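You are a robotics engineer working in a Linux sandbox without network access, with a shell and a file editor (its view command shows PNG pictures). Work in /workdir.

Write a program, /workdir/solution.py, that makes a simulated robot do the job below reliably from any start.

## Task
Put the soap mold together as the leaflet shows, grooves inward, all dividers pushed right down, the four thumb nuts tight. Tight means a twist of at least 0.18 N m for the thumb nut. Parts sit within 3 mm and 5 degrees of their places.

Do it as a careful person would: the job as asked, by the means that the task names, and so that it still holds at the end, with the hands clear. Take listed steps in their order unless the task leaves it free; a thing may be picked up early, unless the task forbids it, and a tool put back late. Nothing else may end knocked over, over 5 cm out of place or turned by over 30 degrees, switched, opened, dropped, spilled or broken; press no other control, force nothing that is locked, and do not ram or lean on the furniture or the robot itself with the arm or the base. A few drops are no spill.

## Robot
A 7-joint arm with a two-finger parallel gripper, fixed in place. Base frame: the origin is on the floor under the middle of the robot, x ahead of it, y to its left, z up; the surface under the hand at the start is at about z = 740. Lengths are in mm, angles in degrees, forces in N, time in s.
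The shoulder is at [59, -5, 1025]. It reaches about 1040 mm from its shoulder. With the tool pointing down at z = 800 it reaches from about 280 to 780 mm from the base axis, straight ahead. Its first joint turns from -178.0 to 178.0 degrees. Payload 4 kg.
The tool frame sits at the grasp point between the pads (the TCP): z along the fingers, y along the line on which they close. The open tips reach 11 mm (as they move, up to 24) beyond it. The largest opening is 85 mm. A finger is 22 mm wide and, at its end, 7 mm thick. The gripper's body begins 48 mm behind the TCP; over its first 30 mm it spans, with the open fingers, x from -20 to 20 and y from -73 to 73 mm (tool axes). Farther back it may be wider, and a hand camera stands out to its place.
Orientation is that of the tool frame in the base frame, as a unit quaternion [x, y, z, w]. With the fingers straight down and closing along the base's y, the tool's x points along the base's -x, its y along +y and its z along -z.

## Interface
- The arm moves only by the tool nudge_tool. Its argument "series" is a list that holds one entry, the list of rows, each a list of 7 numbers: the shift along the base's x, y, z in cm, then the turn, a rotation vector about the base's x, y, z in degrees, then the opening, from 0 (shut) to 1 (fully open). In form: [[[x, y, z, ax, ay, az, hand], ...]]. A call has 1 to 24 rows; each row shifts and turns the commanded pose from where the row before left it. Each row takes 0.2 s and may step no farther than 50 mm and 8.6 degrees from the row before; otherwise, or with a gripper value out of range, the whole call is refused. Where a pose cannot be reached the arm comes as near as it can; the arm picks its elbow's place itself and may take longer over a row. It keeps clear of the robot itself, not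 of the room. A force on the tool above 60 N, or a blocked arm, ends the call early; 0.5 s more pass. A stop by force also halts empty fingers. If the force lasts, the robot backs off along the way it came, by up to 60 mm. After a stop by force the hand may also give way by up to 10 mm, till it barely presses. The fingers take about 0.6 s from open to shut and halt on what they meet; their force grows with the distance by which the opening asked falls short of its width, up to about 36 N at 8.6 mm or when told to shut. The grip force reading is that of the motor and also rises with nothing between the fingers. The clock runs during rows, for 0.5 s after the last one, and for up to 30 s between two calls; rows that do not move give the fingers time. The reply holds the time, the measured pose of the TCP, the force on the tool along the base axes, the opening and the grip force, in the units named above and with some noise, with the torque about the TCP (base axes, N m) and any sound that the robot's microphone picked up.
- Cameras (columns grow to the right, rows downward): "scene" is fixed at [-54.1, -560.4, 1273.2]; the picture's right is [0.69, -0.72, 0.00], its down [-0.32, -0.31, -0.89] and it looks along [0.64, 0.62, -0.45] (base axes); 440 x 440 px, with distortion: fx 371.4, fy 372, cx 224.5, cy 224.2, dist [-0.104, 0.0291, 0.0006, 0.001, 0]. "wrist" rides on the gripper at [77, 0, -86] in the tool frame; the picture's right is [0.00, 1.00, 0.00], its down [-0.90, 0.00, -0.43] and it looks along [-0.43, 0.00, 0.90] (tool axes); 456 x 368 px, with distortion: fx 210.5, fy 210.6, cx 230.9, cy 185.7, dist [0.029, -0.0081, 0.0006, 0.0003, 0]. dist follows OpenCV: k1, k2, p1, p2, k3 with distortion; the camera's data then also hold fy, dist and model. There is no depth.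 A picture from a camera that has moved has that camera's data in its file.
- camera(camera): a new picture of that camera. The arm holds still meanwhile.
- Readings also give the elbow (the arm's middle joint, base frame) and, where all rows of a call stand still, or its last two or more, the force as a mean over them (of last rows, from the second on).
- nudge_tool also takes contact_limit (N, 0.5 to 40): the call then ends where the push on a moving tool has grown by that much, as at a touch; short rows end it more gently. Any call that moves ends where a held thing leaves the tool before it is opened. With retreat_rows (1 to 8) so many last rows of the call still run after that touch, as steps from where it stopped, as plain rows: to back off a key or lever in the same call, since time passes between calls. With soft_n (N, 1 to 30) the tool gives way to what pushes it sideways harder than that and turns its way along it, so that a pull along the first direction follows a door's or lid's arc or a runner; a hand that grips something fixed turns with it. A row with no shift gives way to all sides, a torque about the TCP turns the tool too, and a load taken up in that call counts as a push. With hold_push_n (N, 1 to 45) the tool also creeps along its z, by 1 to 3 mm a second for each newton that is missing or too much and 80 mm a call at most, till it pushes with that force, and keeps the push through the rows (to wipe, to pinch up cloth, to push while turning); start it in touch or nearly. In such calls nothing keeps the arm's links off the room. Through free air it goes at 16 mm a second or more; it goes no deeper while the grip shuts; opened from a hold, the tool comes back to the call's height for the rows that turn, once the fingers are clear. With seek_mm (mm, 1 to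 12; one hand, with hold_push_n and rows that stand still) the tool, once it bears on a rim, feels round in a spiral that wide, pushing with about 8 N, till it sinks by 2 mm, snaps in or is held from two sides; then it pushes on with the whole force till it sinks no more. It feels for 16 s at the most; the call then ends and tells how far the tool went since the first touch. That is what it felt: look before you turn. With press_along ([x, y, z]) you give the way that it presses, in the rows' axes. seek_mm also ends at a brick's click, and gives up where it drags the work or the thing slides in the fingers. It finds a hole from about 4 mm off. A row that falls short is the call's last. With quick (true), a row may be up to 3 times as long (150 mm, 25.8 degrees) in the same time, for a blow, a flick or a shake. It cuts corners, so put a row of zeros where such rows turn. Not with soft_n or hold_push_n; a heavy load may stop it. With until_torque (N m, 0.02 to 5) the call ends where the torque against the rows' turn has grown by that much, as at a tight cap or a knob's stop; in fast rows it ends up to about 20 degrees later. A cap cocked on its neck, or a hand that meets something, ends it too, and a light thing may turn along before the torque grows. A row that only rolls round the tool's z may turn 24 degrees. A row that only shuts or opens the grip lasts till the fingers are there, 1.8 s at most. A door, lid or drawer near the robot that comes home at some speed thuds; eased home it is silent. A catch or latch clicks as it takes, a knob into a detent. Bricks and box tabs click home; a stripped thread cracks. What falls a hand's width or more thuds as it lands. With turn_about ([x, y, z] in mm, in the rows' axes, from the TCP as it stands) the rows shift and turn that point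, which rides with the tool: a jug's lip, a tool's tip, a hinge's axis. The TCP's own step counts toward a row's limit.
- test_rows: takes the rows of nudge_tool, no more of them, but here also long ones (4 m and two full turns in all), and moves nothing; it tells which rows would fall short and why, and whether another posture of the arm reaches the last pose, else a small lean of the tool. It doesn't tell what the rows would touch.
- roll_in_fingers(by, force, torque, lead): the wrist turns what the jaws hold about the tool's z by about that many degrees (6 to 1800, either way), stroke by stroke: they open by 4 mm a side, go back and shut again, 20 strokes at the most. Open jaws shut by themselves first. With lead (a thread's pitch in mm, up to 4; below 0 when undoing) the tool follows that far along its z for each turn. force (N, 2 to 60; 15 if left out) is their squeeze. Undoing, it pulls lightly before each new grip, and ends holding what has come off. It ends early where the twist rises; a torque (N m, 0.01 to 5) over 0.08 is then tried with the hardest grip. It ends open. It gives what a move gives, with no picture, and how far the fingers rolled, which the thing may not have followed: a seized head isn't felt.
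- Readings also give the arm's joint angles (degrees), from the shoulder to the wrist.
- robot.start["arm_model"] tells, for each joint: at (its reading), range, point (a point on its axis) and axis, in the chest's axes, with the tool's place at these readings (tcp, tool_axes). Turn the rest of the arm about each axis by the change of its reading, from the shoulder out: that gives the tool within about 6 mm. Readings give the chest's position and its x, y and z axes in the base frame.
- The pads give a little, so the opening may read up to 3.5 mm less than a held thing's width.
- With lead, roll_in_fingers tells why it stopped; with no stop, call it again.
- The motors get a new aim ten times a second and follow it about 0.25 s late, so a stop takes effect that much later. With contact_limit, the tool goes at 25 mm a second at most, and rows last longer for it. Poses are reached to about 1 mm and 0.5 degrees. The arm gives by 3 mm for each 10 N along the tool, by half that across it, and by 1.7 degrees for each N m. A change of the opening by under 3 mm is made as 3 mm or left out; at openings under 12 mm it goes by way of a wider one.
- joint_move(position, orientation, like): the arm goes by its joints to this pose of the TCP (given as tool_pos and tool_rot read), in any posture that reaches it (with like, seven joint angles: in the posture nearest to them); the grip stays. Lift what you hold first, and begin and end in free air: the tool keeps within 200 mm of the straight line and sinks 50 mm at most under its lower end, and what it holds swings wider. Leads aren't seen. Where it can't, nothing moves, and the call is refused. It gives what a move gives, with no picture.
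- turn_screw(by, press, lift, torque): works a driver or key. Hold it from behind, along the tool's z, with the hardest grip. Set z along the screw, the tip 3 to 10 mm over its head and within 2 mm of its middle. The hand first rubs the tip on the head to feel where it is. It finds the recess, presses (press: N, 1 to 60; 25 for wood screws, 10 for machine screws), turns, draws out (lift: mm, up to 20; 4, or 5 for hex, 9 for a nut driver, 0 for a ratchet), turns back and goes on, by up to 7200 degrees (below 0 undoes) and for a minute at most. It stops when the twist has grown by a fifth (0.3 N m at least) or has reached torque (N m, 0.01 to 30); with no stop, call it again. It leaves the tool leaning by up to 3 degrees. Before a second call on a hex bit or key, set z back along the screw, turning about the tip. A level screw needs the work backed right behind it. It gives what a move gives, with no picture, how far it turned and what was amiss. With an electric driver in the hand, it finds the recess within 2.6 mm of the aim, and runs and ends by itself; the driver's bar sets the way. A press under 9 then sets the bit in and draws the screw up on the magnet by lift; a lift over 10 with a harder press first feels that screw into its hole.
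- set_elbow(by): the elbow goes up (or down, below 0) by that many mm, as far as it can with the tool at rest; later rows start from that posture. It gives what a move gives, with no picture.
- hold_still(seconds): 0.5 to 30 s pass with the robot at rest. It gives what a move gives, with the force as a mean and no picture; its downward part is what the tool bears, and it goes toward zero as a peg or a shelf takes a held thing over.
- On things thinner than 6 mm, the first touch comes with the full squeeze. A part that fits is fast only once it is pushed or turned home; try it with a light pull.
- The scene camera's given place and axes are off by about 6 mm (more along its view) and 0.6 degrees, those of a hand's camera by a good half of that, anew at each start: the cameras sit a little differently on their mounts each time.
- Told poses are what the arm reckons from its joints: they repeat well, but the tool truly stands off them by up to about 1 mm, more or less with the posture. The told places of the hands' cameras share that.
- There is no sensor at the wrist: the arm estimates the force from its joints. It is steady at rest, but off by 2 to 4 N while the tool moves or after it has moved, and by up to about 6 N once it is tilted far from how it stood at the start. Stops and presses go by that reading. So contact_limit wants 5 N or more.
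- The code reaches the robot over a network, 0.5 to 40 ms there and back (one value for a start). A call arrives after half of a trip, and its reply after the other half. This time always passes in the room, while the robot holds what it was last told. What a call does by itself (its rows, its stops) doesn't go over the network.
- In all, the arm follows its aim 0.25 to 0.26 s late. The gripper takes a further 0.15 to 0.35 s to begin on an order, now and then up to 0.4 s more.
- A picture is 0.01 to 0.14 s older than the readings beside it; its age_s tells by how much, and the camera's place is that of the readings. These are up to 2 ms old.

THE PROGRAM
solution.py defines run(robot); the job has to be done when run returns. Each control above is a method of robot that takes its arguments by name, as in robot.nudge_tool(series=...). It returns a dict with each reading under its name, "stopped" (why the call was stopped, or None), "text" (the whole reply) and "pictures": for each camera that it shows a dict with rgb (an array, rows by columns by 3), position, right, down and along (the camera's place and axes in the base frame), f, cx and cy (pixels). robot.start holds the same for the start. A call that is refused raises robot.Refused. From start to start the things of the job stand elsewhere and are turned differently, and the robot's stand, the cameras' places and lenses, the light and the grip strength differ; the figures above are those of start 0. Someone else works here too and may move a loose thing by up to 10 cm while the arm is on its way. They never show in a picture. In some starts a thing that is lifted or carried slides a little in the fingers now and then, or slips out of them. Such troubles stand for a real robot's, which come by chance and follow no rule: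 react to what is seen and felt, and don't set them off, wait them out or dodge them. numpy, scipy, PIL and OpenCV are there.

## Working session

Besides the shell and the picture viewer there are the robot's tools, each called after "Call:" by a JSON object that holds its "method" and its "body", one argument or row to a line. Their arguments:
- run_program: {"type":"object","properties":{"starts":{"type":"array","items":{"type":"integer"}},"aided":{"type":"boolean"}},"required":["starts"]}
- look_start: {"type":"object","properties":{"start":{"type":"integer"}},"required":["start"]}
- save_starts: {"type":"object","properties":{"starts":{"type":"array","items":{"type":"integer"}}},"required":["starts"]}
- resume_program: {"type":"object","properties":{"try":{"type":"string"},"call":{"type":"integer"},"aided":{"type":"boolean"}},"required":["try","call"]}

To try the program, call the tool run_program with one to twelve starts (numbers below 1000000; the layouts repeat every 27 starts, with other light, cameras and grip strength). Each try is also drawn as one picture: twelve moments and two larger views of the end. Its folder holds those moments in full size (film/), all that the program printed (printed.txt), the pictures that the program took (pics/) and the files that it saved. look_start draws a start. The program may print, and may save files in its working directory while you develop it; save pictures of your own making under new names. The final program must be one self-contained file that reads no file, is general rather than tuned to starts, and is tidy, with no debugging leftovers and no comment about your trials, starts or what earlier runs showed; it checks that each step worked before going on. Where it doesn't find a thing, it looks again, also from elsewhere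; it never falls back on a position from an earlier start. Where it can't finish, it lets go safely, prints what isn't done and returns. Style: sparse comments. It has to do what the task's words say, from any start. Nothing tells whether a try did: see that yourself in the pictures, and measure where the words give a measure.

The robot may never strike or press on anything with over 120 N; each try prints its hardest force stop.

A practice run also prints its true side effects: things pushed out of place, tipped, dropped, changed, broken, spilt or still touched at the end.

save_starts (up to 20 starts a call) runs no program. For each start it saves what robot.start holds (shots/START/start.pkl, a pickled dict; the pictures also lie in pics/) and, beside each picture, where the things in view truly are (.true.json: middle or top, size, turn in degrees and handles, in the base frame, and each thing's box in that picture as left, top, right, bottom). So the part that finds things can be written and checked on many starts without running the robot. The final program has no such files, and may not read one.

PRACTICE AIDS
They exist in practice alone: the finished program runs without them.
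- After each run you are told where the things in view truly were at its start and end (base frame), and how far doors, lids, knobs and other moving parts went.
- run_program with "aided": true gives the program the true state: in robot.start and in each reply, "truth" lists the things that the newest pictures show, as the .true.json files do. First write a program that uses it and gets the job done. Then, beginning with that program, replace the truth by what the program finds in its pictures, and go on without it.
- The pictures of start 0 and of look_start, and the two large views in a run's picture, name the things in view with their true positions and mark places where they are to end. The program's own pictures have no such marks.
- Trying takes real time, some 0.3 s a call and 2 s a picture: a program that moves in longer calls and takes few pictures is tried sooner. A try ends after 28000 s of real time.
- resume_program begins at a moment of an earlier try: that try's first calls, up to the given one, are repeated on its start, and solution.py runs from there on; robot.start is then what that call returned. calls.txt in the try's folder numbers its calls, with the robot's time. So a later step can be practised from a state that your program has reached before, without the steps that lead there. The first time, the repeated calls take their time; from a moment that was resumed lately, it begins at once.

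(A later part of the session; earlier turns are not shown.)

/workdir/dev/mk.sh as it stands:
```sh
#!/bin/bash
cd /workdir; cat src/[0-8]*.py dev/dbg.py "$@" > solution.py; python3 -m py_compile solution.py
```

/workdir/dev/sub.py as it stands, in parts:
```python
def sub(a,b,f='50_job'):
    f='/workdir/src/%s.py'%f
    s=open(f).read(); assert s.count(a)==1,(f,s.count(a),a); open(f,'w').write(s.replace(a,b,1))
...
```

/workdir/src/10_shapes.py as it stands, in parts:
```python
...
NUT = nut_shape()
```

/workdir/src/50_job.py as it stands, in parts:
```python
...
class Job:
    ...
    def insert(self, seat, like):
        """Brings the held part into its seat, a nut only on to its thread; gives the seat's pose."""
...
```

```bash
cd /workdir && sed -n 1,420p src/50_job.py
```

```text
# ---------------------------------------------------------------- the mold

class Seat:
    """Where a part belongs on the base.

    rims are the heights over that at which its tips, `tip` from its middle, must find an opening; rest is
    a place beside the seat where it can be pressed level; lead keeps a tip off the bottom of its groove.
    """

    def __init__(self, shape, place, rest, rims, tip=0.0, lead=0.0):
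        self.shape, self.T, self.rest, self.rims, self.tip, self.lead = shape, flat(*place), rest, rims, tip, lead
        self.part = None


def seats():
    top, both = BASE_H + WALL_H, (-1, 1)
    return ([Seat(SIDE, (0, s * STUD_Y, BASE_H, 90 + 90 * s), (12, 0, STUD_TOP - BASE_H), STUD_STEPS - BASE_H, STUD_X)
             for s in both]
            + [Seat(END, (s * END_X, 0, BASE_H, 90 * s), (0, 13, WALL_H), [WALL_H], END.length / 2, 1.2) for s in both]
            + [Seat(LONG, (0, -s * LONG_Y, BASE_H, 90 + 90 * s), (0, STUD_Y - LONG_Y, WALL_H), [WALL_H], LONG.length / 2, 1.0)
               for s in both]
            + [Seat(CROSS, (s * CROSS_X, 0, BASE_H, 90), (6, 12, WALL_H), [WALL_H], CROSS.length / 2, 0.5) for s in (0, -1, 1)]
            + [Seat(BATTEN, (s * STUD_X, 0, top, 90), (0, 65 * s, 0), STUD_STEPS - top, STUD_Y) for s in both]
            + [Seat(NUT, (x, y, top + BATTEN_H), (0, -0.45 * y, 0), [NUT_H]) for x, y in (STUDS[i] for i in (0, 3, 1, 2))])


# offsets (along the part, away from the blocked tip; across it) that are tried in turn
GROOVE_FEELERS = [(0, 0), (0.3, 0.7), (0.3, -0.7), (0.9, 0), (0.9, 1.4), (0.9, -1.4), (1.7, 0.4), (1.7, -0.4), (1.2, 2.1),
                  (1.2, -2.1), (2.5, 1), (2.5, -1), (2.7, 0), (1.5, 2.8), (1.5, -2.8), (-1, 0), (3.5, 0.5), (3.5, -0.5)]
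HOLE_FEELERS = [(0, 0)] + [(r * np.cos(a), r * np.sin(a)) for r, count, first in ((1.3, 6, 0), (2.4, 6, 0.5), (2.6, 6, 0), (3.6, 12, 0.5))
                           for a in (np.argsort(np.arange(count) % 2, kind='stable') + first) * 2 * np.pi / count]
WIGGLES = [(0, 0)] + [(s * b, s * a) for b, a in ((0, 0.6), (0.7, 0), (0, 1.2), (0.7, 0.9), (0.7, -0.9), (1.4, 0))
                      for s in (1, -1)]
THREAD_H = 6.0
TORQUE = 0.3


def headroom(shape):
    """The clearance under a carried part that allows for its sliding down in the fingers."""
    return min(shape.height, 32) + 12


class Job:
    def __init__(self, robot):
        self.arm, self.seats = Arm(robot), seats()
        self.board = self.base = None
        self.held = self.grip = self.full_grip = self.origin = None
        self.loose, self.views, self.surveys, self.white = [], [], 0, np.ones(3, np.float32)

    @property
    def placed(self):
        return [s.part for s in self.seats if s.part]

    @property
    def scene(self):
        return [self.base] + self.placed + self.loose

    def obstacles(self, but=None):
        return [Part(BOARD, self.board), Part(RACKS, self.board), Part(POSTS, self.base.T)] + [
            p for p in self.scene if p is not but]

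    # ------------------------------------------------------------ moving and looking

    def go(self, T, z=TRAVEL_Z):
        """To T, over everything on the table."""
        here = self.arm.aimed
        near = norm((T - here)[:2, 3]) < 15 and norm(difference(here, T)[3:]) < 8
        path = [] if near else [raised(A, z) for A in (here, T) if A[2, 3] < z - 1]
        if self.arm.move(*path, T):
            raise Trouble('the arm was stopped on its way')
        self.check_held()

    def look_at(self, point, eye_z=1000.0):
        if self.board is not None:
            point = apply(self.board, np.clip(apply(inv(self.board), point), (-480, -250, 0), (540, 130, 100)))
        if self.held:
            self.go(vantage(point, eye_z + 70, self.arm.mount, (10, 0)))
        else:
            self.arm.asked = FULL_OPENING
            self.go(vantage(point, eye_z, self.arm.mount))
        return self.look()

    def look(self):
        view = self.arm.look()
        view.soft *= self.white
        if self.held:
            self.held.T = view.hand @ self.grip
            view.carried = [Part(self.held.shape, self.held.T)]
        keep_view(view)  #DBG
        return view

    def find_base(self):
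        """Finds the base, and corrects the camera's mount and colours on it."""
        arm = self.arm
        arm.unfold(aim((500, 80, 1020), 0, 25))
        views = [self.look()]
        for y in (None, -150, 330):
            if y is not None:
                views.append(self.look_at(np.array([650, y, BOARD_Z]), 1120))
            bases = []
            for x, y, yaw in Plan(views, BASE, BOARD_Z + BASE_H, WORK_AREA).rectangles(*LINER, 3):
                bases.append(Part(BASE, flat(x, y, BOARD_Z, yaw - 180)))
                fit(views, bases[-1:], (10, 10, 6, 0.5, 0.5, 5), view_error=FIXED)
                log('    cand', describe(bases[-1]))  #DBG
            self.base = max(bases, key=lambda p: p.support, default=None)
            if self.base and self.base.support > 0.5:
                break
        else:
            raise Trouble('the base is not in sight')
        centre = self.base.T[:3, 3] * [1, 1, 0]
        self.base.T = flat(*centre[:2], BOARD_Z, yaw_of(self.base.T))
        for offset, side, lean in (((-30, -50, 895), 100, 0), ((-100, 0, 900), 0, 30), ((-30, 50, 895), -100, 0),
                                   ((-40, 0, 885), 0, 0)):
            self.go(raised(aim(centre + offset, side, lean), 0), 880)
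            views.append(self.look())
        before = arm.mount.copy()  #DBG
        fit(views, [self.base], (20, 20, 0.2, 0.05, 0.05, 10), reaches=(10, 7, 4, 3, 2, 1.5, 1.5),
            mount_error=(4, 4, 4, 0.5, 0.5, 0.5))
        log('base', describe(self.base), 'mount', untwist(inv(before) @ arm.mount))  #DBG
        if self.base.support < 0.55:
            raise Trouble('the base could not be measured')
        self.base.T = flat(*self.base.T[:3, 3], yaw_of(self.base.T))
        liner = apply(self.base.T, [(x, y, BASE_H) for x in (-70, 0, 70) for y in (-50, 0, 50)])
        self.white = 220 / np.median(np.vstack([v.colours(liner, []) for v in views]), axis=0).astype(np.float32)
        for view in views:
            view.soft *= self.white
        self.views = views

    def survey(self):
        """Looks over the whole table, each time from other places, for the parts that are still loose."""
        anchor = flat(*apply(self.base.T, (0, -35, 0))[:2], BOARD_Z, -90) if self.board is None else self.board
        dx, dy = ((0, 0), (45, 60), (-45, -50), (0, 100))[self.surveys % 4]
        views = [] if self.surveys else self.views
        self.surveys += 1
        for x, y in ((215, 0), (410, 30), (110, -135), (-110, -135), (-235, -40), (-400, 30), (-260, 70)):
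            views.append(self.look_at(apply(anchor, (x + dx, y + dy, 20)), 1040))
        self.loose = []
        for shape in (END, LONG, CROSS, SIDE, BATTEN, NUT):
            if shape is SIDE and self.board is None:
                self.board = self.board_under_racks()
            count = sum(s.shape is shape and not s.part for s in self.seats)
            if count:
                self.loose += find(shape, views, self.table_area(), self.scene, count)
        for p in self.loose:  #DBG
            log('  loose', describe(p))  #DBG

    def table_area(self):
        if self.board is None:
            return WORK_AREA
        corners = apply(self.board, [(x, y, 0) for x in TABLE_AREA[::2] for y in TABLE_AREA[1::2]])[:, :2]
        return (*np.sort(corners, axis=0)[:2].mean(0), *np.sort(corners, axis=0)[2:].mean(0))

    def board_under_racks(self):
        boards = [flat(*p.T[:2, 3], BOARD_Z, wrap(2 * yaw_of(p.T)) / 2 - 90) @ flat(-slot, 0, 0)
                  for p in self.loose for slot in RACK_SLOTS[p.shape.name]]

        def misfit(T):
            return sum(min(20, *(norm(apply(T, (x, 0, 0))[:2] - p.T[:2, 3]) for x in RACK_SLOTS[p.shape.name]))
                       for p in self.loose)
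        return min(boards, key=misfit) if len(self.loose) > 2 else None

    def shift_mold(self, T):
        change = flat(*T[:2, 3], BOARD_Z, yaw_of(T)) @ inv(self.base.T)
        for part in [self.base] + self.placed:
            part.T = change @ part.T

    def drawn_mold(self):
        """The mold so far as one rigid part, with everything exactly in its seat."""
        return merged([self.base] + [Part(s.shape, self.base.T @ s.T) for s in self.seats if s.part])

    def track_mold(self, views, start=None):
        """Corrects the mold's pose as a whole; tells whether the views bear it out."""
        mold = self.drawn_mold()
        if start is not None:
            mold.T = start
        fit(views, [mold], (5, 5, 0.1, 0.05, 0.05, 2), self.loose, (4, 2.5, 1.5, 1.5))
        log('  track', describe(mold), 'moved', untwist(inv(self.base.T) @ mold.T))  #DBG
        if mold.support > 0.5:
            self.shift_mold(mold.T)
        return mold.support > 0.5

    def search_mold(self, views):
        """Finds the mold anew, by its liner or by the top of a side."""
        area, starts = around(self.base.T[:2, 3], 240), []
        if self.seats[0].part:
            for x, y, yaw in Plan(views, SIDE, BOARD_Z + BASE_H + WALL_H, area).rectangles(SIDE.length, SIDE.width, 4):
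                starts += [flat(x, y, BOARD_Z, yaw - 180) @ flat(0, s * STUD_Y, 0) for s in (-1, 1)]
        for x, y, yaw in Plan(views, BASE, BOARD_Z + BASE_H, area).rectangles(*LINER, 2):
            starts.append(flat(x, y, BOARD_Z, yaw - 180))
        molds = [Part(self.drawn_mold().shape, T) for T in starts]
        for mold in molds:
            fit(views, [mold], (10, 10, 0.5, 0.05, 0.05, 4), reaches=(6, 4, 2.5, 1.5), view_error=FIXED)
            log('    cand', describe(mold))  #DBG
        return bool(molds) and self.track_mold(views, max(molds, key=lambda p: p.support).T)

    def mold_views(self, spread=60, eye_z=1000):
        points = [apply(self.base.T, (x, -10, 60)) for x in (-spread, spread)]
        return [self.look_at(p, eye_z) for p in sorted(points, key=lambda p: norm(p - self.arm.aimed[:3, 3]))]

    def check_mold(self):
        """Measures the mold and each part in it."""
        for spread, eye_z in ((60, 1000), (130, 1060), (30, 1120)):
            views = self.mold_views(spread, eye_z)
            if self.track_mold(views):
                break
            if self.search_mold(views):
                views = self.mold_views()
                if self.track_mold(views):
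                    break
        else:
            raise Trouble('the mold is not in sight')
        for seat in self.seats:
            if seat.part:
                seat.part.T = self.base.T @ seat.T
        fit(views, [self.base] + self.placed, [(1, 1, 0.1, 0, 0, 0.3)] + [
            (1, 0.7, 1.5, 0.7, 0.5 * (p.shape is not NUT), 0.3 * (p.shape is not NUT)) for p in self.placed],
            self.loose, (3, 2, 1.5, 1.5))
        log('   base', describe(self.base))  #DBG
        log('   high', *['%.1f/%.2f' % (self.excess(s), s.part.support) for s in self.seats if s.part])  #DBG
        if not self.held:  #DBG
            for side in (90, -90):  #DBG
                self.go(raised(aim(apply(self.base.T, (0, -10, 150)), side), 0), 890)  #DBG
                self.look()  #DBG
            log('   extra')  #DBG

    def excess(self, seat):
        """How far the higher tip of a placed part stands above its seat."""
        T = inv(self.base.T @ seat.T) @ seat.part.T
        return T[2, 3] + abs(T[2, 0]) * seat.shape.length / 2

    def mold_stayed(self, view):
        mold = merged([self.base] + self.placed)
        fit([view], [mold], (5, 5, 0.1, 0.05, 0.05, 2), self.loose, view_error=2 * VIEW_ERROR)
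        moved = untwist(inv(self.base.T) @ mold.T)
        log('  stayed', describe(mold), 'moved', moved)  #DBG
        return mold.support > 0.4 and norm(moved[:2]) < 3.5 and abs(moved[5]) < 1

    def inspect(self, part):
        """Measures a loose part from close by; it may have been moved."""
        self.loose.remove(part)
        along, across = part.T[:3, 0] * [1, 1, 0] * 0.15 * part.shape.length, part.T[:3, 1] * [1, 1, 0] * 35
        if part.shape is NUT:
            along, across = X * 15, Y * 50
        points = sorted((middle(part) + s * (along + across) for s in (-1, 1)),
                        key=lambda p: norm(p - self.arm.aimed[:3, 3]))
        views = [self.look_at(p, 985) for p in points]
        near = refine(part, views, self.scene)
        log('  near', describe(near))  #DBG
        if near.support < 0.75:
            area = np.clip(around(middle(part), 130), self.table_area()[:2] * 2, self.table_area()[2:] * 2)
            others = [p for p in find(part.shape, views, area, self.scene, 1) if p.support > near.support + 0.05]
            near = others[0] if others else near
        if near.support < 0.5 or any(overlap(near, p) for p in self.scene):
            raise Trouble(f'the {part.shape.name} is not where it was')
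        self.loose.append(near)
        if norm(middle(near) - middle(part)) > 40:
            return self.inspect(near)
        self.level(near, views)
        return near, views

    def level(self, part, views):
        """Measures a part that stands squarely on the board or the table with that known."""
        floor = BOARD_Z if part.T[2, 3] > (BOARD_Z + TABLE_Z) / 2 else TABLE_Z
        steep = {NUT: 8, BATTEN: 1.5}.get(part.shape, 2)
        part.square = tilt_of(part.T) < steep and abs(part.T[2, 3] - floor) < 3
        if part.square:
            part.T = flat(*middle(part)[:2], floor, yaw_of(part.T))
        fit(views, [part], self.slack(part), self.scene, (2.5, 1.5, 1.5))
        log('  level', describe(part), part.square)  #DBG

    @staticmethod
    def slack(part):
        return (4, 4, 0.3, 0.05, 0.05, 2 * (part.shape is not NUT)) if part.square else RESTING[part.shape][1]

    # ------------------------------------------------------------ picking and laying down

    def has_room(self, hand):
        """Whether the hand and the wrist stay over the table."""
        ends = apply(inv(self.board), apply(hand, [(0, 0, 0), (0, 0, -WRIST_TO_TCP)]))
        return ends[:, 0].min() > TABLE_AREA[0] + 35 and ends[:, 0].max() < TABLE_AREA[2] and ends[:, 1].max() < TABLE_AREA[3]

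    def plan_grasp(self, part, goals):
        """The best grasp of this part that also serves at one of the goals: grasp, opening, goal, skew.

        With no goal the fingers may come askew to the part, which they turn as they shut.
        """
        shape, options = part.shape, []
        offsets = {SIDE: (35, 0, -35), BATTEN: (0, -30, 30, -55, 55)}.get(shape, (0,))
        depths = (8.5, 7, 5.5, 4) if shape is BATTEN else (32, 26, 20)
        leans = (0, 10, 20, -10) if shape is CROSS else (0, 10, 20, 30, 40, 50, -10, -20)
        skews = (0,) if goals else (0, 15, -15, 28, -28, 40, -40)
        for side, lean, offset, depth, skew, goal in product((0, 180), leans, offsets, depths, skews, goals or [None]):
            G = grasp(shape, offset, side, lean, depth, skew)
            ends = [part.T @ G] + ([goal @ G] if goals else [])
            if all(reachable(shifted(T, Z * z)) for T, top in zip(ends, (45, 90)) for z in (0, top)):
                cost = (abs(lean) * (1 if lean > 0 else 2) + 0.3 * abs(offset - offsets[0]) + 40 * (1 - depth / depths[0])
                        + abs(skew) + sum(0.1 * abs(lean_and_roll(T)[1]) + max(0, norm(wrist_of(T)) - 705) for T in ends))
                options.append((cost, G, goal, skew))
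        others, studs = self.obstacles(part), [Part(POSTS, self.base.T)]
        for _, G, goal, skew in sorted(options, key=lambda o: o[0]):
            if self.has_room(part.T @ G) and not (goals and clearance(goal @ G, shape.width + 12, studs) < 4):
                a = np.radians(abs(skew))
                for opening in (shape.width + 2 * FINGER_HALF_WIDTH * np.sin(a)) / np.cos(a) + np.array([16, 9]):
                    if clearance(part.T @ G, opening, others) > 0.7:
                        return G, opening, goal, skew
        return None

    def plan_nut_grasp(self, nut):
        """A straight-down grasp of a nut: grasp and opening."""
        centre, options = middle(nut), []
        ways = range(-90, 91, 15) if nut.square else heading(nut.T[:3, 2]) + np.array([0, 180])
        floor = nut.T[2, 3] + 3.5 if nut.square else BOARD_Z - 1
        for way, opening, higher in product(ways, (42, 37), (0, 2, 4, 6)):
            T = aim((*centre[:2], floor + higher + tip_length(NUT.width) - 1), way)
            if reachable(T) and reachable(shifted(T, Z * 45)) and self.has_room(T):
                options.append((0.1 * abs(wrap(way)) + 3 * higher - opening, T, opening))
        others = self.obstacles(nut)
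        for _, T, opening in sorted(options, key=lambda o: o[0]):
            if clearance(T, opening, others) > 1.5:
                if nut.square:
                    nut.T = flat(*nut.T[:3, 3], yaw_of(T))
                return inv(nut.T) @ T, opening
        raise Trouble('a nut cannot be reached')

    def pick(self, part, views, G, opening, skew=0):
        arm, shape = self.arm, part.shape
        arm.asked = max(opening, 50)
        self.go(shifted(part.T @ G, Z * 45))
        view, again = self.look(), Part(shape, part.T)
        fit([view], [again], (2, 2, 0.5, 0.2, 0.2, 0.5), [p for p in self.scene if p is not part], (4, 2.5, 1.5), FIXED)
        log('  above', describe(again))  #DBG
        if again.support < 0.5:
            raise Trouble(f'the {shape.name} is not where it was')
        fit(views + [view], [part], self.slack(part), self.scene, (3, 2, 1.5))
        part.T = arm.T @ inv(view.hand) @ part.T
        log('  found', describe(part))  #DBG
        arm.grip(opening)
        goal = part.T @ G
        if arm.move(shifted(goal, Z * 36), goal, step=12, contact_limit=12):
            raise Trouble(f'the fingers met something beside the {shape.name}')
        arm.grip(0)
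        rep(arm, '  gripped', goal)  #DBG
        if not shape.width - 4.2 < arm.opening < (opening - 5 if skew else shape.width + 2.2):
            raise Trouble(f'the fingers missed the {shape.name}')
        part.T, G = part.T @ flat(0, 0, 0, skew), flat(0, 0, 0, -skew) @ G
        if skew:
            part.T, G = part.T @ flat(0, G[1, 3], 0), shifted(G, -Y * G[1, 3])
        self.loose.remove(part)
        self.held, self.origin, self.full_grip = part, part.T, inv(G)
        # the pads square the part and set it in the middle; only along it and in height is it as it was seen
        self.grip = inv(G) @ twist(untwist(G @ inv(arm.T) @ part.T) * (1, 0, 1, 0, 1, 0))
        arm.slide(Z * 45, step=15)
        self.check_held()

    def check_held(self):
        if self.held and self.arm.opening < max(1.5, self.held.shape.width - 5):
            part, self.held = self.held, None
            raise Dropped(f'the {part.shape.name} slipped out of the fingers')

    def release(self, rise=50):
        arm, part = self.arm, self.held
        arm.slide(Z * max(0.0, arm.T[2, 3] - arm.aimed[2, 3] - 1))
        part.T, self.held = arm.T @ self.grip, None
        arm.grip(arm.opening + 12)
        arm.move(raised(arm.aimed, arm.aimed[2, 3] + rise), step=20)
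        return part

    def free_places(self, shape, near, others):
        """Poses on the board with room for this shape and the fingers, the best first."""
        deep = int(170 - max(30, 0.4 * shape.length))
        spots = apply(self.board, [(x, y, 0) for x in range(-410, 411, 10) for y in range(-deep, min(deep, 100) + 1, 10)])
        spine = np.linspace(-0.5, 0.5, 9)[:, None] * (shape.length - shape.width) * self.board[:3, 1] + Z * 8
        room = np.min([gap(spots[:, None] + spine, p).min(1) + 10 * (p.shape is RACKS)
                       for p in others if p.shape is not BOARD], axis=0) - shape.width / 2
        cost = np.linalg.norm(spots - near, axis=1) + 40 * np.maximum(0, 35 - room)
        return [flat(*spots[i], yaw_of(self.board) + 90) for i in np.argsort(cost) if room[i] > 12]

    def lay_down(self, place):
        """Lowers the held part on to a place; a rack's slot is felt for."""
        arm, shape = self.arm, self.held.shape
        self.go(shifted(place, Z * headroom(shape)) @ inv(self.grip))
        for aside in (0, 0.8, -0.8, 1.6, -1.6, 0) if shape.name in RACK_SLOTS else (0,):
            T = place @ flat(0, aside, 0) @ inv(self.grip)
            arm.move(shifted(T, Z * (arm.aimed[2, 3] + 3 * bool(aside) - T[2, 3])))
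            arm.move(shifted(T, -Z * 4), step=5, contact_limit=7)
            if arm.T[2, 3] < T[2, 3] + 6:
                break
        rep(arm, '  laid down', T)  #DBG
        part = self.release(headroom(shape) + 6)
        part.T = flat(*middle(part)[:2], BOARD_Z) if shape is NUT else place
        self.loose.append(part)

    def put_back(self, near=None, keep_clear=()):
        """Frees the hand: the held part goes back to its rack, or on to a free place."""
        shape, near = self.held.shape, self.origin[:3, 3] if near is None else near
        if shape.name in RACK_SLOTS:
            return self.lay_down(self.origin)
        turns, others = [pose(), HALF_TURN], self.obstacles() + list(keep_clear)
        if shape is NUT:
            on_rim = tilt_of(self.origin) > 52
            hand = aim((0, 0, 0), 0, 50 * on_rim)
            nut, near = hand @ self.grip, near + X * 150 * on_rim
            lowest = min(apply(nut, NUT.points)[:, 2].min(),
                         apply(hand, [(x, 0, tip_length(NUT.width)) for x in (-11, 11)])[:, 2].min() - 1)
            turns = [shifted(nut, -np.r_[apply(nut, Z * NUT_H / 2)[:2], lowest])]
        for place in self.free_places(shape, near, others):
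            for T in (place @ R for R in turns):
                hand = T @ inv(self.grip)
                if (all(reachable(shifted(hand, Z * z), 705) for z in (0, 110))
                        and clearance(shifted(hand, Z * 4), shape.width + 12, others) > 3):
                    return self.lay_down(T)
        self.lay_down(self.origin)

    def set_aside(self, nut, views, keep_clear=()):
        """Lays a nut flat on a free place."""
        self.pick(nut, views, *self.plan_nut_grasp(nut))
        self.put_back(None, keep_clear)
```

```bash
cd /workdir && sed -n 420,811p src/50_job.py
```

```text
    def pull_needed(self):
        """How far the mold has to come toward the robot for the hand to stand upright over every stud."""
        for pull in range(0, 250, 2):
            studs = apply(self.base.T, [(x, y - pull, STUD_TOP + 40) for x, y in STUDS])
            if (all(norm(wrist_of(aim(p))) < (724 if pull == 0 else 719) for p in studs)
                    and apply(inv(self.board), studs)[:, 1].max() < (145 if pull == 0 else 130)):
                return pull
        raise Trouble('the mold stands out of reach')

    def bring_near(self):
        pull, arm = self.pull_needed(), self.arm
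        if not pull:
            return
        swept = Part(BASE, self.base.T @ flat(0, -pull, 0))
        log('pull', pull)  #DBG
        for _ in range(8):
            nuts = [p for p in self.loose if p.shape is NUT and gap(middle(p), swept) < NUT_R + 14]
            if not nuts:
                break
            self.set_aside(*self.inspect(nuts[0]), [swept])
        self.check_mold()
        side = self.seats[0].part
        T = min((side.T @ grasp(SIDE, CROSS_X / 2, way, 0, 22) for way in (0, 180)), key=lambda T: abs(lean_and_roll(T)[1]))
        arm.asked = SIDE.width + 18
        self.go(shifted(T, Z * 40))
        if arm.move(T, step=12, contact_limit=12):
            raise Trouble('the fingers met something beside the near side')
        arm.grip(0)
        start = arm.T
        arm.slide(-self.base.T[:3, 1] * (pull + 1), step=6)
        rep(arm, '  pulled', arm.aimed)  #DBG
        self.shift_mold(shifted(self.base.T, (arm.T - start)[:3, 3] * [1, 1, 0]))
        arm.move(arm.T)
        arm.grip(SIDE.width + 18)
        arm.slide(Z * 50, step=20)
        self.check_mold()

    # ------------------------------------------------------------ seating

    def aim_of(self, seat, like):
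        """The seat's pose, taken from the parts that it engages, and turned the way of `like`."""
        T = self.base.T @ seat.T
        holders = {END: (SIDE, [(s * END_X, 5, 0) for s in (-1, 1)]), LONG: (END, [(s * LONG_Y, 1.5, 0) for s in (-1, 1)]),
                   CROSS: (LONG, [(s * CROSS_X, 0, 0) for s in (-1, 0, 1)])}
        if seat.shape in holders:
            shape, marks = holders[seat.shape]
            a, b = (min(apply(p.T, np.add(marks, Z * 0.8 * WALL_H)), key=lambda w: norm(w - T[:3, 3]))
                    for p in self.placed if p.shape is shape)
            skew = wrap(2 * (heading(b - a) - yaw_of(T))) / 2
            T = flat(*(a + b)[:2] / 2, T[2, 3], yaw_of(T) + skew * (0.3 if seat.shape is CROSS else 1))
        if seat.shape is SIDE:
            T = T @ flat(0, -0.3, 0)
        if seat.shape is NUT:
            return flat(*T[:3, 3], heading(T[:3, 3] - SHOULDER))
        return T if T[:3, 0] @ like[:3, 0] > 0 else T @ HALF_TURN

    def rest_of(self, seat, goal):
        return shifted(goal, (self.base.T @ seat.T)[:3, :3] @ seat.rest)

    def hover(self, seat, like):
        """Brings the held part over its rest and checks that the mold is there; gives the seat's pose."""
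        for _ in range(4):
            goal = self.aim_of(seat, like)
            if not reachable(shifted(goal, Z * (seat.rims[0] + 5)) @ inv(self.grip), 732):
                raise Trouble('the mold has been moved out of reach')
            T = shifted(self.rest_of(seat, goal), Z * headroom(seat.shape)) @ inv(self.grip)
            self.go(raised(T, 0), max(TRAVEL_Z, T[2, 3]))
            view = self.look()
            log('   true', truth_of(TRUE_NAME[seat.shape], self.held.T[:3, 3]), 'mine', middle(self.held))  #DBG
            if self.mold_stayed(view):
                return goal
            self.check_mold()
        raise Trouble('the mold keeps moving')

    def pinch(self):
        """The middle of the pads' hold, in the held part's frame."""
        shape, hand = self.held.shape, inv(self.grip)
        z = shape.height - min(16, shape.height / 2)
        return hand[:3, 3] + hand[:3, 2] * (z - hand[2, 3]) / hand[2, 2]

    def pivot(self, angle):
        """Takes into account that the held part has turned between the pads."""
        self.grip = self.grip @ pose(self.pinch(), turn(Y * angle)) @ pose(-self.pinch())

    def settle(self, rest):
        """Presses the held part level on a rest, which tells how it sits in the fingers; mends a slid grip."""
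        arm, shape = self.arm, self.held.shape
        for _ in range(3):
            T = rest @ inv(self.grip)
            arm.move(shifted(T, Z * min(arm.aimed[2, 3] - T[2, 3], headroom(shape) - 5)))
            touched = arm.move(shifted(T, -Z * 10), step=5, contact_limit=10)
            self.check_held()
            if not touched:
                return False
            arm.slide(-Z * 6, step=3)
            x = untwist(inv(arm.T @ self.grip) @ rest)
            self.pivot(x[4])
            self.grip = self.grip @ flat(0, 0, rest[2, 3] - (arm.T @ self.grip)[2, 3])
            slid = (inv(self.grip) - inv(self.full_grip))[2, 3]
            log('   settle', x, 'slid %.1f' % slid, 'F', arm.force)  #DBG
            arm.move(shifted(arm.T, -Z * 0.5))
            if slid < min(10, shape.height / 3):
                arm.slide(Z * 5)
                return True
            arm.grip(max(shape.width + 6, 12.5))
            arm.slide(-Z * (slid - 1), step=5, contact_limit=8)
            arm.grip(0)
            self.grip = self.grip @ flat(0, 0, rest[2, 3] - (arm.T @ self.grip)[2, 3])
            log('   REGRIP', arm.opening)  #DBG
            self.check_held()
            arm.slide(Z * 5)
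        return False

    def straighten(self, seat):
        """After a failed try: levels an end or cross divider on a side's top, and looks how far along it is held."""
        if seat.shape in (END, CROSS):
            rests = [self.base.T @ flat(0, -STUD_Y, BASE_H + WALL_H, yaw) for yaw in (0, 180)]
            rest = min(rests, key=lambda T: abs(lean_and_roll(T @ inv(self.grip))[1]))
            self.go(shifted(rest, Z * headroom(seat.shape)) @ inv(self.grip))
            self.settle(rest)

    def lags(self, tip):
        """How much higher than commanded the held part's two tips are."""
        tips = apply(self.grip, [(tip, 0, 0), (-tip, 0, 0)])
        return (apply(self.arm.T, tips) - apply(self.arm.aimed, tips))[:, 2]

    def height_over(self, goal):
        return (self.arm.T @ self.grip)[2, 3] - goal[2, 3]

    def feel_in(self, seat, goal):
        """Feels one tip after the other past each rim and pushes the part home; tells whether it went."""
        arm, tip = self.arm, seat.tip
        along, across, heights = 0.0, np.zeros(2), np.full(2, seat.rims[0] + 4.0)

        def hand():
            slope = np.degrees(np.array([0, heights[1] - heights[0], across[0] - across[1]]) / (2 * tip))
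            return goal @ pose((along, across.mean(), heights.mean()), turn(slope)) @ inv(self.grip)

        def passes(i, rim, path):
            for depth, limit in ((3.3, 1.6), (min(6.0, rim - 1), 1.1)):
                for heights[i] in rim - depth + np.array([2.6, 0])[not path:]:
                    path.append(hand())
                arm.follow(path)
                path, lag = [], self.lags(tip)[i]
                log('    feel', rim, i, depth, np.array([along, across[i]]), 'lag', self.lags(tip), 'F', arm.force, arm.reading['ft_torque'])  #DBG
                if lag > limit:
                    lever_arm, yielded = (1 - 2 * i) * tip - self.pinch()[0], max(0.0, depth - lag - 0.4)
                    self.pivot(-np.degrees(yielded * lever_arm / max(abs(lever_arm), tip) ** 2))
                    return False
            return True

        arm.move(shifted(arm.aimed, Z * max(0.0, hand()[2, 3] - arm.aimed[2, 3])), hand(), step=15)
        first = 0 if (goal @ inv(self.grip))[:3, 0] @ goal[:3, 0] > 0 else 1
        for rim in seat.rims:
            heights[:] = rim + 2.5
            if arm.move(hand(), step=5, contact_limit=10):
                return False
            for i in (first, 1 - first):
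                away = 2 * i - 1
                centre = (seat.lead * away if seat.lead else along, across[i])
                for back, aside in GROOVE_FEELERS if seat.lead else HOLE_FEELERS:
                    heights[i] = rim + 2
                    lifted = hand()
                    along, across[i] = centre[0] + back * away, centre[1] + aside
                    if passes(i, rim, [lifted, hand(), hand()]):
                        break
                else:
                    return False
            along, blocked = 0.0 if seat.lead else along, 0
            for heights[:] in np.arange(rim - 8, max(rim - 13, 1), -2):
                arm.follow([hand()])
                log('    step %.1f' % heights[0], 'lag', self.lags(tip), 'F', arm.force, arm.reading['ft_torque'])  #DBG
                blocked += self.lags(tip).max() > 1.5
            if blocked > 1:
                return False
        centre = (along, across.copy())
        for back, aside in WIGGLES:
            heights[:] = self.height_over(goal) + 2 * bool(back or aside)
            along, across = centre[0] + back, centre[1] + aside
            arm.follow([hand()] * 2)
            heights[:] = -4
            arm.move(hand(), step=3, contact_limit=11)
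            log('    sink', (back, aside), 'level %.1f' % self.height_over(goal), 'lag', self.lags(tip), 'F', arm.force)  #DBG
            if self.height_over(goal) < 3:
                arm.move(shifted(arm.T, -Z * 10), step=3)
                log('    press', 'level %.1f' % self.height_over(goal), 'lag', self.lags(tip), 'F', arm.force)  #DBG
                if self.height_over(goal) < 1.5:
                    return True
        return False

    def feel_on(self, seat, goal):
        """Feels the held nut over the stud's tip and down to the thread; tells whether it went."""
        arm, rim = self.arm, seat.rims[0]

        def hand(offset, height):
            return goal @ flat(*offset, height) @ inv(self.grip)

        last = (0, 0)
        arm.move(shifted(arm.aimed, Z * (rim + 4 - self.height_over(goal))), hand(last, rim + 4), step=15)
        for offset in HOLE_FEELERS:
            arm.follow([hand(last, rim + 2)] + [hand(offset, rim + z) for z in (2, 2, -1, -4)])
            last = offset
            log('    feel nut', np.array(offset), 'level %.1f' % self.height_over(goal), 'F', arm.force)  #DBG
            if self.height_over(goal) < rim - 2.2:
                arm.move(hand(offset, THREAD_H - 3), step=2)
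                log('    thread', 'level %.1f' % self.height_over(goal), 'F', arm.force)  #DBG
                if self.height_over(goal) < THREAD_H + 2:
                    return True
        return False

    def insert(self, seat, like):
        """Brings the held part into its seat, a nut only on to its thread; gives the seat's pose."""
        for attempt in range(5):
            if attempt:
                self.straighten(seat)
            goal = self.hover(seat, like)
            if self.settle(self.rest_of(seat, goal)) and (self.feel_on if seat.shape is NUT else self.feel_in)(seat, goal):
                return goal
            self.look()  #DBG
            log('   FAILED', truth_of(TRUE_NAME[seat.shape], self.held.T[:3, 3]), 'mine', middle(self.held))  #DBG
            self.check_held()
            self.arm.slide(Z * (seat.rims[0] + 25 - self.height_over(goal)), step=8)
            self.check_mold()
        raise Trouble(f'the {seat.shape.name} does not go in')

    def press_down(self, seat):
        """Presses on a placed part with the fingertips; gives how far it still stands above its seat."""
        arm, shape, excess = self.arm, seat.shape, []
        arm.asked = 0.0
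        for x in (0,) if shape is NUT else (-0.3 * shape.length, 0.3 * shape.length):
            top = apply(self.base.T @ seat.T, (x, 0, shape.height))
            T = aim(top + Z * (tip_length(0) - 1), heading(top))
            self.go(raised(shifted(T, Z * 30), 0), 890)
            arm.move(shifted(T, -Z * 5), step=5, contact_limit=10)
            arm.slide(-Z * 8, step=3)
            excess.append(arm.T[2, 3] - T[2, 3])
            arm.slide(Z * 35)
        log('  PRESS', shape.name, np.array(excess))  #DBG
        return max(excess)

    def verify(self, newest):
        """Presses down whatever looks high; the newest part counts as loose again if it stays so."""
        self.check_mold()
        for seat in self.seats:
            if seat.part and seat.shape is not NUT and (self.excess(seat) > 2 or seat is newest and seat.part.support < 0.5):
                if self.press_down(seat) > 2 and seat is newest:
                    self.loose.append(seat.part)
                    seat.part = None
                    raise Trouble(f'the {seat.shape.name} is not right down')

    # ------------------------------------------------------------ nuts

    def nut_hand(self, seat, height):
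        """The hand around a nut that is this high over its seat, with the fingertips clear of the batten."""
        p = np.r_[seat.part.T[:2, 3], (self.base.T @ seat.T)[2, 3] + height + 6 + tip_length(NUT.width) - 1]
        return aim(p, heading(p - SHOULDER))

    def screw(self, seat):
        """Runs the nut between the fingers down its thread; tells whether it came tight where it should."""
        arm = self.arm
        rolled, tight = arm.roll(288, TORQUE)
        arm.slide(Z * (self.nut_hand(seat, THREAD_H - 0.5) - arm.aimed)[2, 3])
        for by in (1728, 576):
            if not arm.reading['stopped'] and not tight:
                more, tight = arm.roll(by, TORQUE)
                rolled += more
        log('  screwed', rolled, tight)  #DBG
        arm.move(raised(arm.aimed, arm.aimed[2, 3] + 40), step=20)
        return tight and rolled > 360 * (THREAD_H - 1)

    def tighten(self, seat):
        """Feels whether a nut is on its stud, right down and tight, and makes it so."""
        arm = self.arm
        for attempt in range(4):
            height = self.press_down(seat)
            arm.asked = NUT.width + 14
            T = self.nut_hand(seat, max(0.0, height))
            self.go(shifted(T, Z * 25), 890)
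            if arm.move(T, step=8, contact_limit=10):
                raise Trouble('the fingers met something beside a nut')
            arm.grip(0)
            if arm.opening < NUT.width - 6:
                seat.part = None
                raise Dropped('a nut is not on its stud')
            if attempt > 1 and height > 2:
                arm.roll(-432, 2 * TORQUE)
            _, tight = arm.roll(2880, TORQUE)
            arm.move(raised(arm.aimed, arm.aimed[2, 3] + 40), step=20)
            if tight and height < 2:
                return
        raise Trouble('a nut does not come tight')

    # ------------------------------------------------------------ steps

    def next_loose(self, seat):
        for _ in range(3):
            parts = [p for p in self.loose if p.shape is seat.shape]
            if parts and self.board is not None:
                goal = self.base.T @ seat.T
                return min(parts, key=lambda p: norm(p.T[:3, 3] - goal[:3, 3])
                           + 1000 * (p.shape is END and p.T[:3, 0] @ goal[:3, 0] < 0))
            self.survey()
        raise Trouble(f'no {seat.shape.name} is in sight')

    def fetch(self, seat):
        """Picks up a part for this seat; gives the pose in which it is to go there."""
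        part, goal = self.next_loose(seat), self.base.T @ seat.T
        goals = [goal] if seat.shape in (SIDE, END) else [goal, goal @ HALF_TURN]
        for _ in range(4):
            part, views = self.inspect(part)
            if part.shape is NUT:
                if part.square:
                    self.pick(part, views, *self.plan_nut_grasp(part))
                    return goal
                self.set_aside(part, views)
                continue
            plan = self.plan_grasp(part, goals) or part.shape in (SIDE, BATTEN) and self.plan_grasp(part, [])
            if not plan:
                break
            G, opening, way, skew = plan
            log('  plan', untwist(G @ inv(aim((0, 0, 0)))), opening, skew, way is None)  #DBG
            self.pick(part, views, G, opening, skew)
            if way is not None:
                return way
            self.put_back(goal[:3, 3])
        raise Trouble(f'the {seat.shape.name} cannot be reached')

    def fill(self, seat):
        if self.seats[0].part:
            self.bring_near()
        goal = self.insert(seat, self.fetch(seat))
        if seat.shape is NUT:
            seat.part, self.held = self.held, None
            seat.part.T = goal
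            keep_job(self, 'nut')  #DBG
            if not self.screw(seat):
                self.check_mold()
                self.tighten(seat)
        else:
            seat.part = self.release()
            seat.part.T = goal
        self.verify(seat)

    def recover(self, trouble):
        """Frees the hand and lifts it clear."""
        arm = self.arm
        if self.held:
            self.put_back()
        arm.grip(max(arm.asked, arm.opening + 10))
        arm.move(raised(arm.aimed, TRAVEL_Z), step=20)
        self.check_mold()
        if isinstance(trouble, Dropped):
            self.survey()

    def run(self):
        self.find_base()
        self.survey()
        self.assemble()

    def assemble(self):
        """Fills the seats in their order and then goes over the nuts once more."""
        unchecked, troubles = [s for s in self.seats if s.shape is NUT], {}
        while unchecked:
            seat = next((s for s in self.seats if not s.part), unchecked[0])
            log('=== seat', self.seats.index(seat), seat.shape.name, 'call', self.arm.robot.calls)  #DBG
            keep_job(self, '%d_%d' % (self.seats.index(seat), self.arm.robot.calls))  #DBG
            try:
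                if seat.part:
                    self.bring_near()
                    self.tighten(seat)
                    self.check_mold()
                    unchecked.remove(seat)
                else:
                    self.fill(seat)
            except Trouble as trouble:
                log('RETRY', trouble)  #DBG
                troubles[seat] = troubles.get(seat, 0) + 1
                self.recover(trouble)
                if troubles[seat] > 5:
                    raise


def run(robot):
    robot = Spy(robot)  #DBG
    job = Job(robot)
    try:
        job.run()
        print('Done. cpu %d' % time.process_time())
    except Trouble as trouble:
        log('TROUBLE', trouble)  #DBG
        print(f'Not done: {trouble}.', sum(bool(s.part) for s in job.seats), 'cpu %d' % time.process_time())
```

```bash
cd /workdir && cat dev/env.py dev/t12.py dev/t14.py dev/sub.py dev/vw.py dev/st.py
```

```text
import glob,sys,os,json
os.chdir('/workdir');sys.path.insert(0,'dev')
for f in sorted(glob.glob('src/[0-8]*.py'))+['dev/dbg.py','dev/draw.py']: exec(compile(open(f).read(),f,'exec'))
from pk import sheet
from PIL import Image
BYNAME={s.name:s for s in (BASE,SIDE,END,LONG,CROSS,BATTEN,NUT)}
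def loadv(run,n,mount=None):
    d=pickle.load(open('%s/v%03d.pkl'%(run,n),'rb'))
    v=View(dict(rgb=cv2.imdecode(d['jpg'],1),f=d['focal'][0],fy=d['focal'][1],cx=d['centre'][0],cy=d['centre'][1],dist=d['dist']),d['hand'],85,d['mount'] if mount is None else mount)
    v.gripper.boxes=d['gripper'];v.carried=[Part(BYNAME[k],T) for k,T in d['carried']];v.soft*=d.get('white',1);v.truth=d['truth'];return v
# offline survey + planning test
sys_argv=__import__('sys').argv
exec(open('dev/t10.py').read().split("if __name__")[0])
class Fake(Job):
    def __init__(s,views,base):
        s.seats=seats();s.board=None;s.base=base;s.held=None;s.loose=[];s.views=views;s.surveys=0
        liner = apply(base.T, [(x, y, BASE_H) for x in (-70, 0, 70) for y in (-50, 0, 50)])
        w=220 / np.median(np.vstack([v.colours(liner, []) for v in views]), axis=0).astype(np.float32)
        for v in views: v.soft*=w
        s.rest=[views.pop() for _ in range(7)]
    def look_at(s,*a): return s.rest.pop()
def report(tag,V,j):
    W=truth_parts({(t['name'],tuple(t['centre'])):t for v in V for t in v.truth}.values());o=''
    for p in j.loose:
        d=min([norm(middle(p)-middle(q)) for q in W if q.shape is p.shape],default=999)
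        o+=' %s%d%s'%(p.shape.name[0],100*p.support,'' if d<4 else '[%d]'%d)
    print(tag,len(j.loose),o,flush=True)
if __name__=='__main__':
  for r in sorted(glob.glob('runs/%s_*'%sys.argv[1]))[int(sys.argv[2])::2]:
    f=glob.glob(r+'/job_0*.pkl')+glob.glob(r+'/job_11.pkl');d=pickle.load(open(sorted(f)[0],'rb'))
    V=[loadv(r,k,d['mount']) for k in range(1,13)];j=Fake(list(V),Part(BASE,d['base'][1]));j.survey();report(r,V,j)
exec(open('dev/t12.py').read().split("if __name__=='__main__':\n  for r")[0])
for r in sys.argv[1:]:
    r='runs/'+r;f=glob.glob(r+'/job_0*.pkl')+glob.glob(r+'/job_11.pkl');d=pickle.load(open(sorted(f)[0],'rb'))
    V=[loadv(r,k,d['mount']) for k in range(1,13)];j=Fake(list(V),Part(BASE,d['base'][1]))
    W=truth_parts({(t['name'],tuple(t['centre'])):t for v in V for t in v.truth}.values());j.loose=[p for p in W if p.shape.name in RACK_SLOTS];j.board=j.board_under_racks()
    N={tuple(t['centre']):t['tilt'] for v in V for t in v.truth if t['name']=='thumb nut'}
    pl=Plan(V,NUT,760,j.table_area());print(r,N)
    for x,y,_ in pl.discs(NUT_R,8):
        p=refine(Part(NUT,flat(x,y,745)),V,[p for p in W if p.shape is not NUT]);c=min(N,key=lambda c:norm(np.array(c[:2])-(x,y)))
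        ij=tuple(((np.array([x,y])-pl.corner)/CELL+pl.margin).astype(int))
        print('  ',int(x),int(y),'d %d'%norm(np.array(c[:2])-(x,y)),'col %.2f'%pl.colour[ij[0]-4:ij[0]+5,ij[1]-4:ij[1]+5].mean(),'fit',middle(p).round(),'tilt %d sup %.2f/%d'%(tilt_of(p.T),p.support,p.seen))
def sub(a,b,f='50_job'):
    f='/workdir/src/%s.py'%f
    s=open(f).read(); assert s.count(a)==1,(f,s.count(a),a); open(f,'w').write(s.replace(a,b,1))
def between(a,b,new,f='50_job'):
    f='/workdir/src/%s.py'%f
    s=open(f).read(); i=s.index(a); j=s.index(b,i) if b else len(s); open(f,'w').write(s[:i]+new+s[j:])
import sys,pickle,cv2,glob
sys.path.insert(0,'/workdir/dev')
from pk import sheet
# vw.py cols scale run:n,n,n ...
ims=[];lab=[]
for a in sys.argv[3:]:
    r,ns=a.split(':');r=glob.glob('/workdir/runs/*'+r)[0]
    for n in ns.split(','): ims.append(cv2.imdecode(pickle.load(open('%s/v%03d.pkl'%(r,int(n)),'rb'))['jpg'],1));lab.append(r.split('/')[-1]+' '+n)
sheet(ims,'/workdir/v/a.png',int(sys.argv[1]),float(sys.argv[2]),lab)
import sys,re,glob,numpy as np
np.set_printoptions(precision=1,suppress=True,linewidth=200)
for r in sorted(glob.glob('runs/%s_*'%sys.argv[1])):
    D={}
    for l in open(r+'/log.txt'):
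        m=re.match(r'\s*\d+\s+(base|level|above|found|track|stayed) .*true d \[([^\]]*)\]',l)
        if m:
            d=np.array(m[2].split(),float)
            if abs(d).max()<6: D.setdefault(m[1],[]).append(d[:2])
    print(r,' '.join('%s %s±%s'%(k,np.mean(v,0),np.std(v,0)) for k,v in D.items()))
    if len(sys.argv)>2: print('   track',' '.join(str(v) for v in D.get('track',[])));print('   stay ',' '.join(str(v) for v in D.get('stayed',[])))
```

```bash
cd /workdir && python3 - <<'E'
import sys; sys.path.insert(0,'dev')
from sub import sub
sub("part.merit = part.support - 0.02 * rank","part.merit = part.support - rank * (0.1 if shape is NUT else 0.02)",'30_search')
sub("TABLE_AREA = (-560, -235, 600, 195)","TABLE_AREA = (-560, -222, 600, 195)",'10_shapes')
E
(time python3 dev/t12.py 013 0) 2>&1 & (python3 dev/t12.py 013 1) 2>&1; wait; dev/mk.sh
```

```text
runs/013_start11 15  e79 e75 l79 l75 c74 c66 c68 s82 s75 b83 b48[4] n70 n73 n62 n75
runs/013_start1 15  e89 e85 l75 l75 c81 c82 c69 s91 s93 b72 b59[6] n72 n71 n70 n54
runs/013_start4 15  e85 e80 l85 l77 c77 c72 c74 s78 s70 b89 b75 n77 n79 n66 n50
runs/013_start19 15  e79 e77 l80 l72 c76 c72 c64 s80 s77 b80 b80 n71 n76 n56 n55
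runs/013_start9 15  e87 e73 l79 l72 c78 c66 c54 s80 s72 b85 b75 n76 n70 n68 n55
runs/013_start6 15  e88 e86 l77 l70 c78 c76 c75 s82 s75 b87 b73 n53[4] n55 n72 n53

real	0m30.274s
user	0m29.503s
sys	0m0.224s
```

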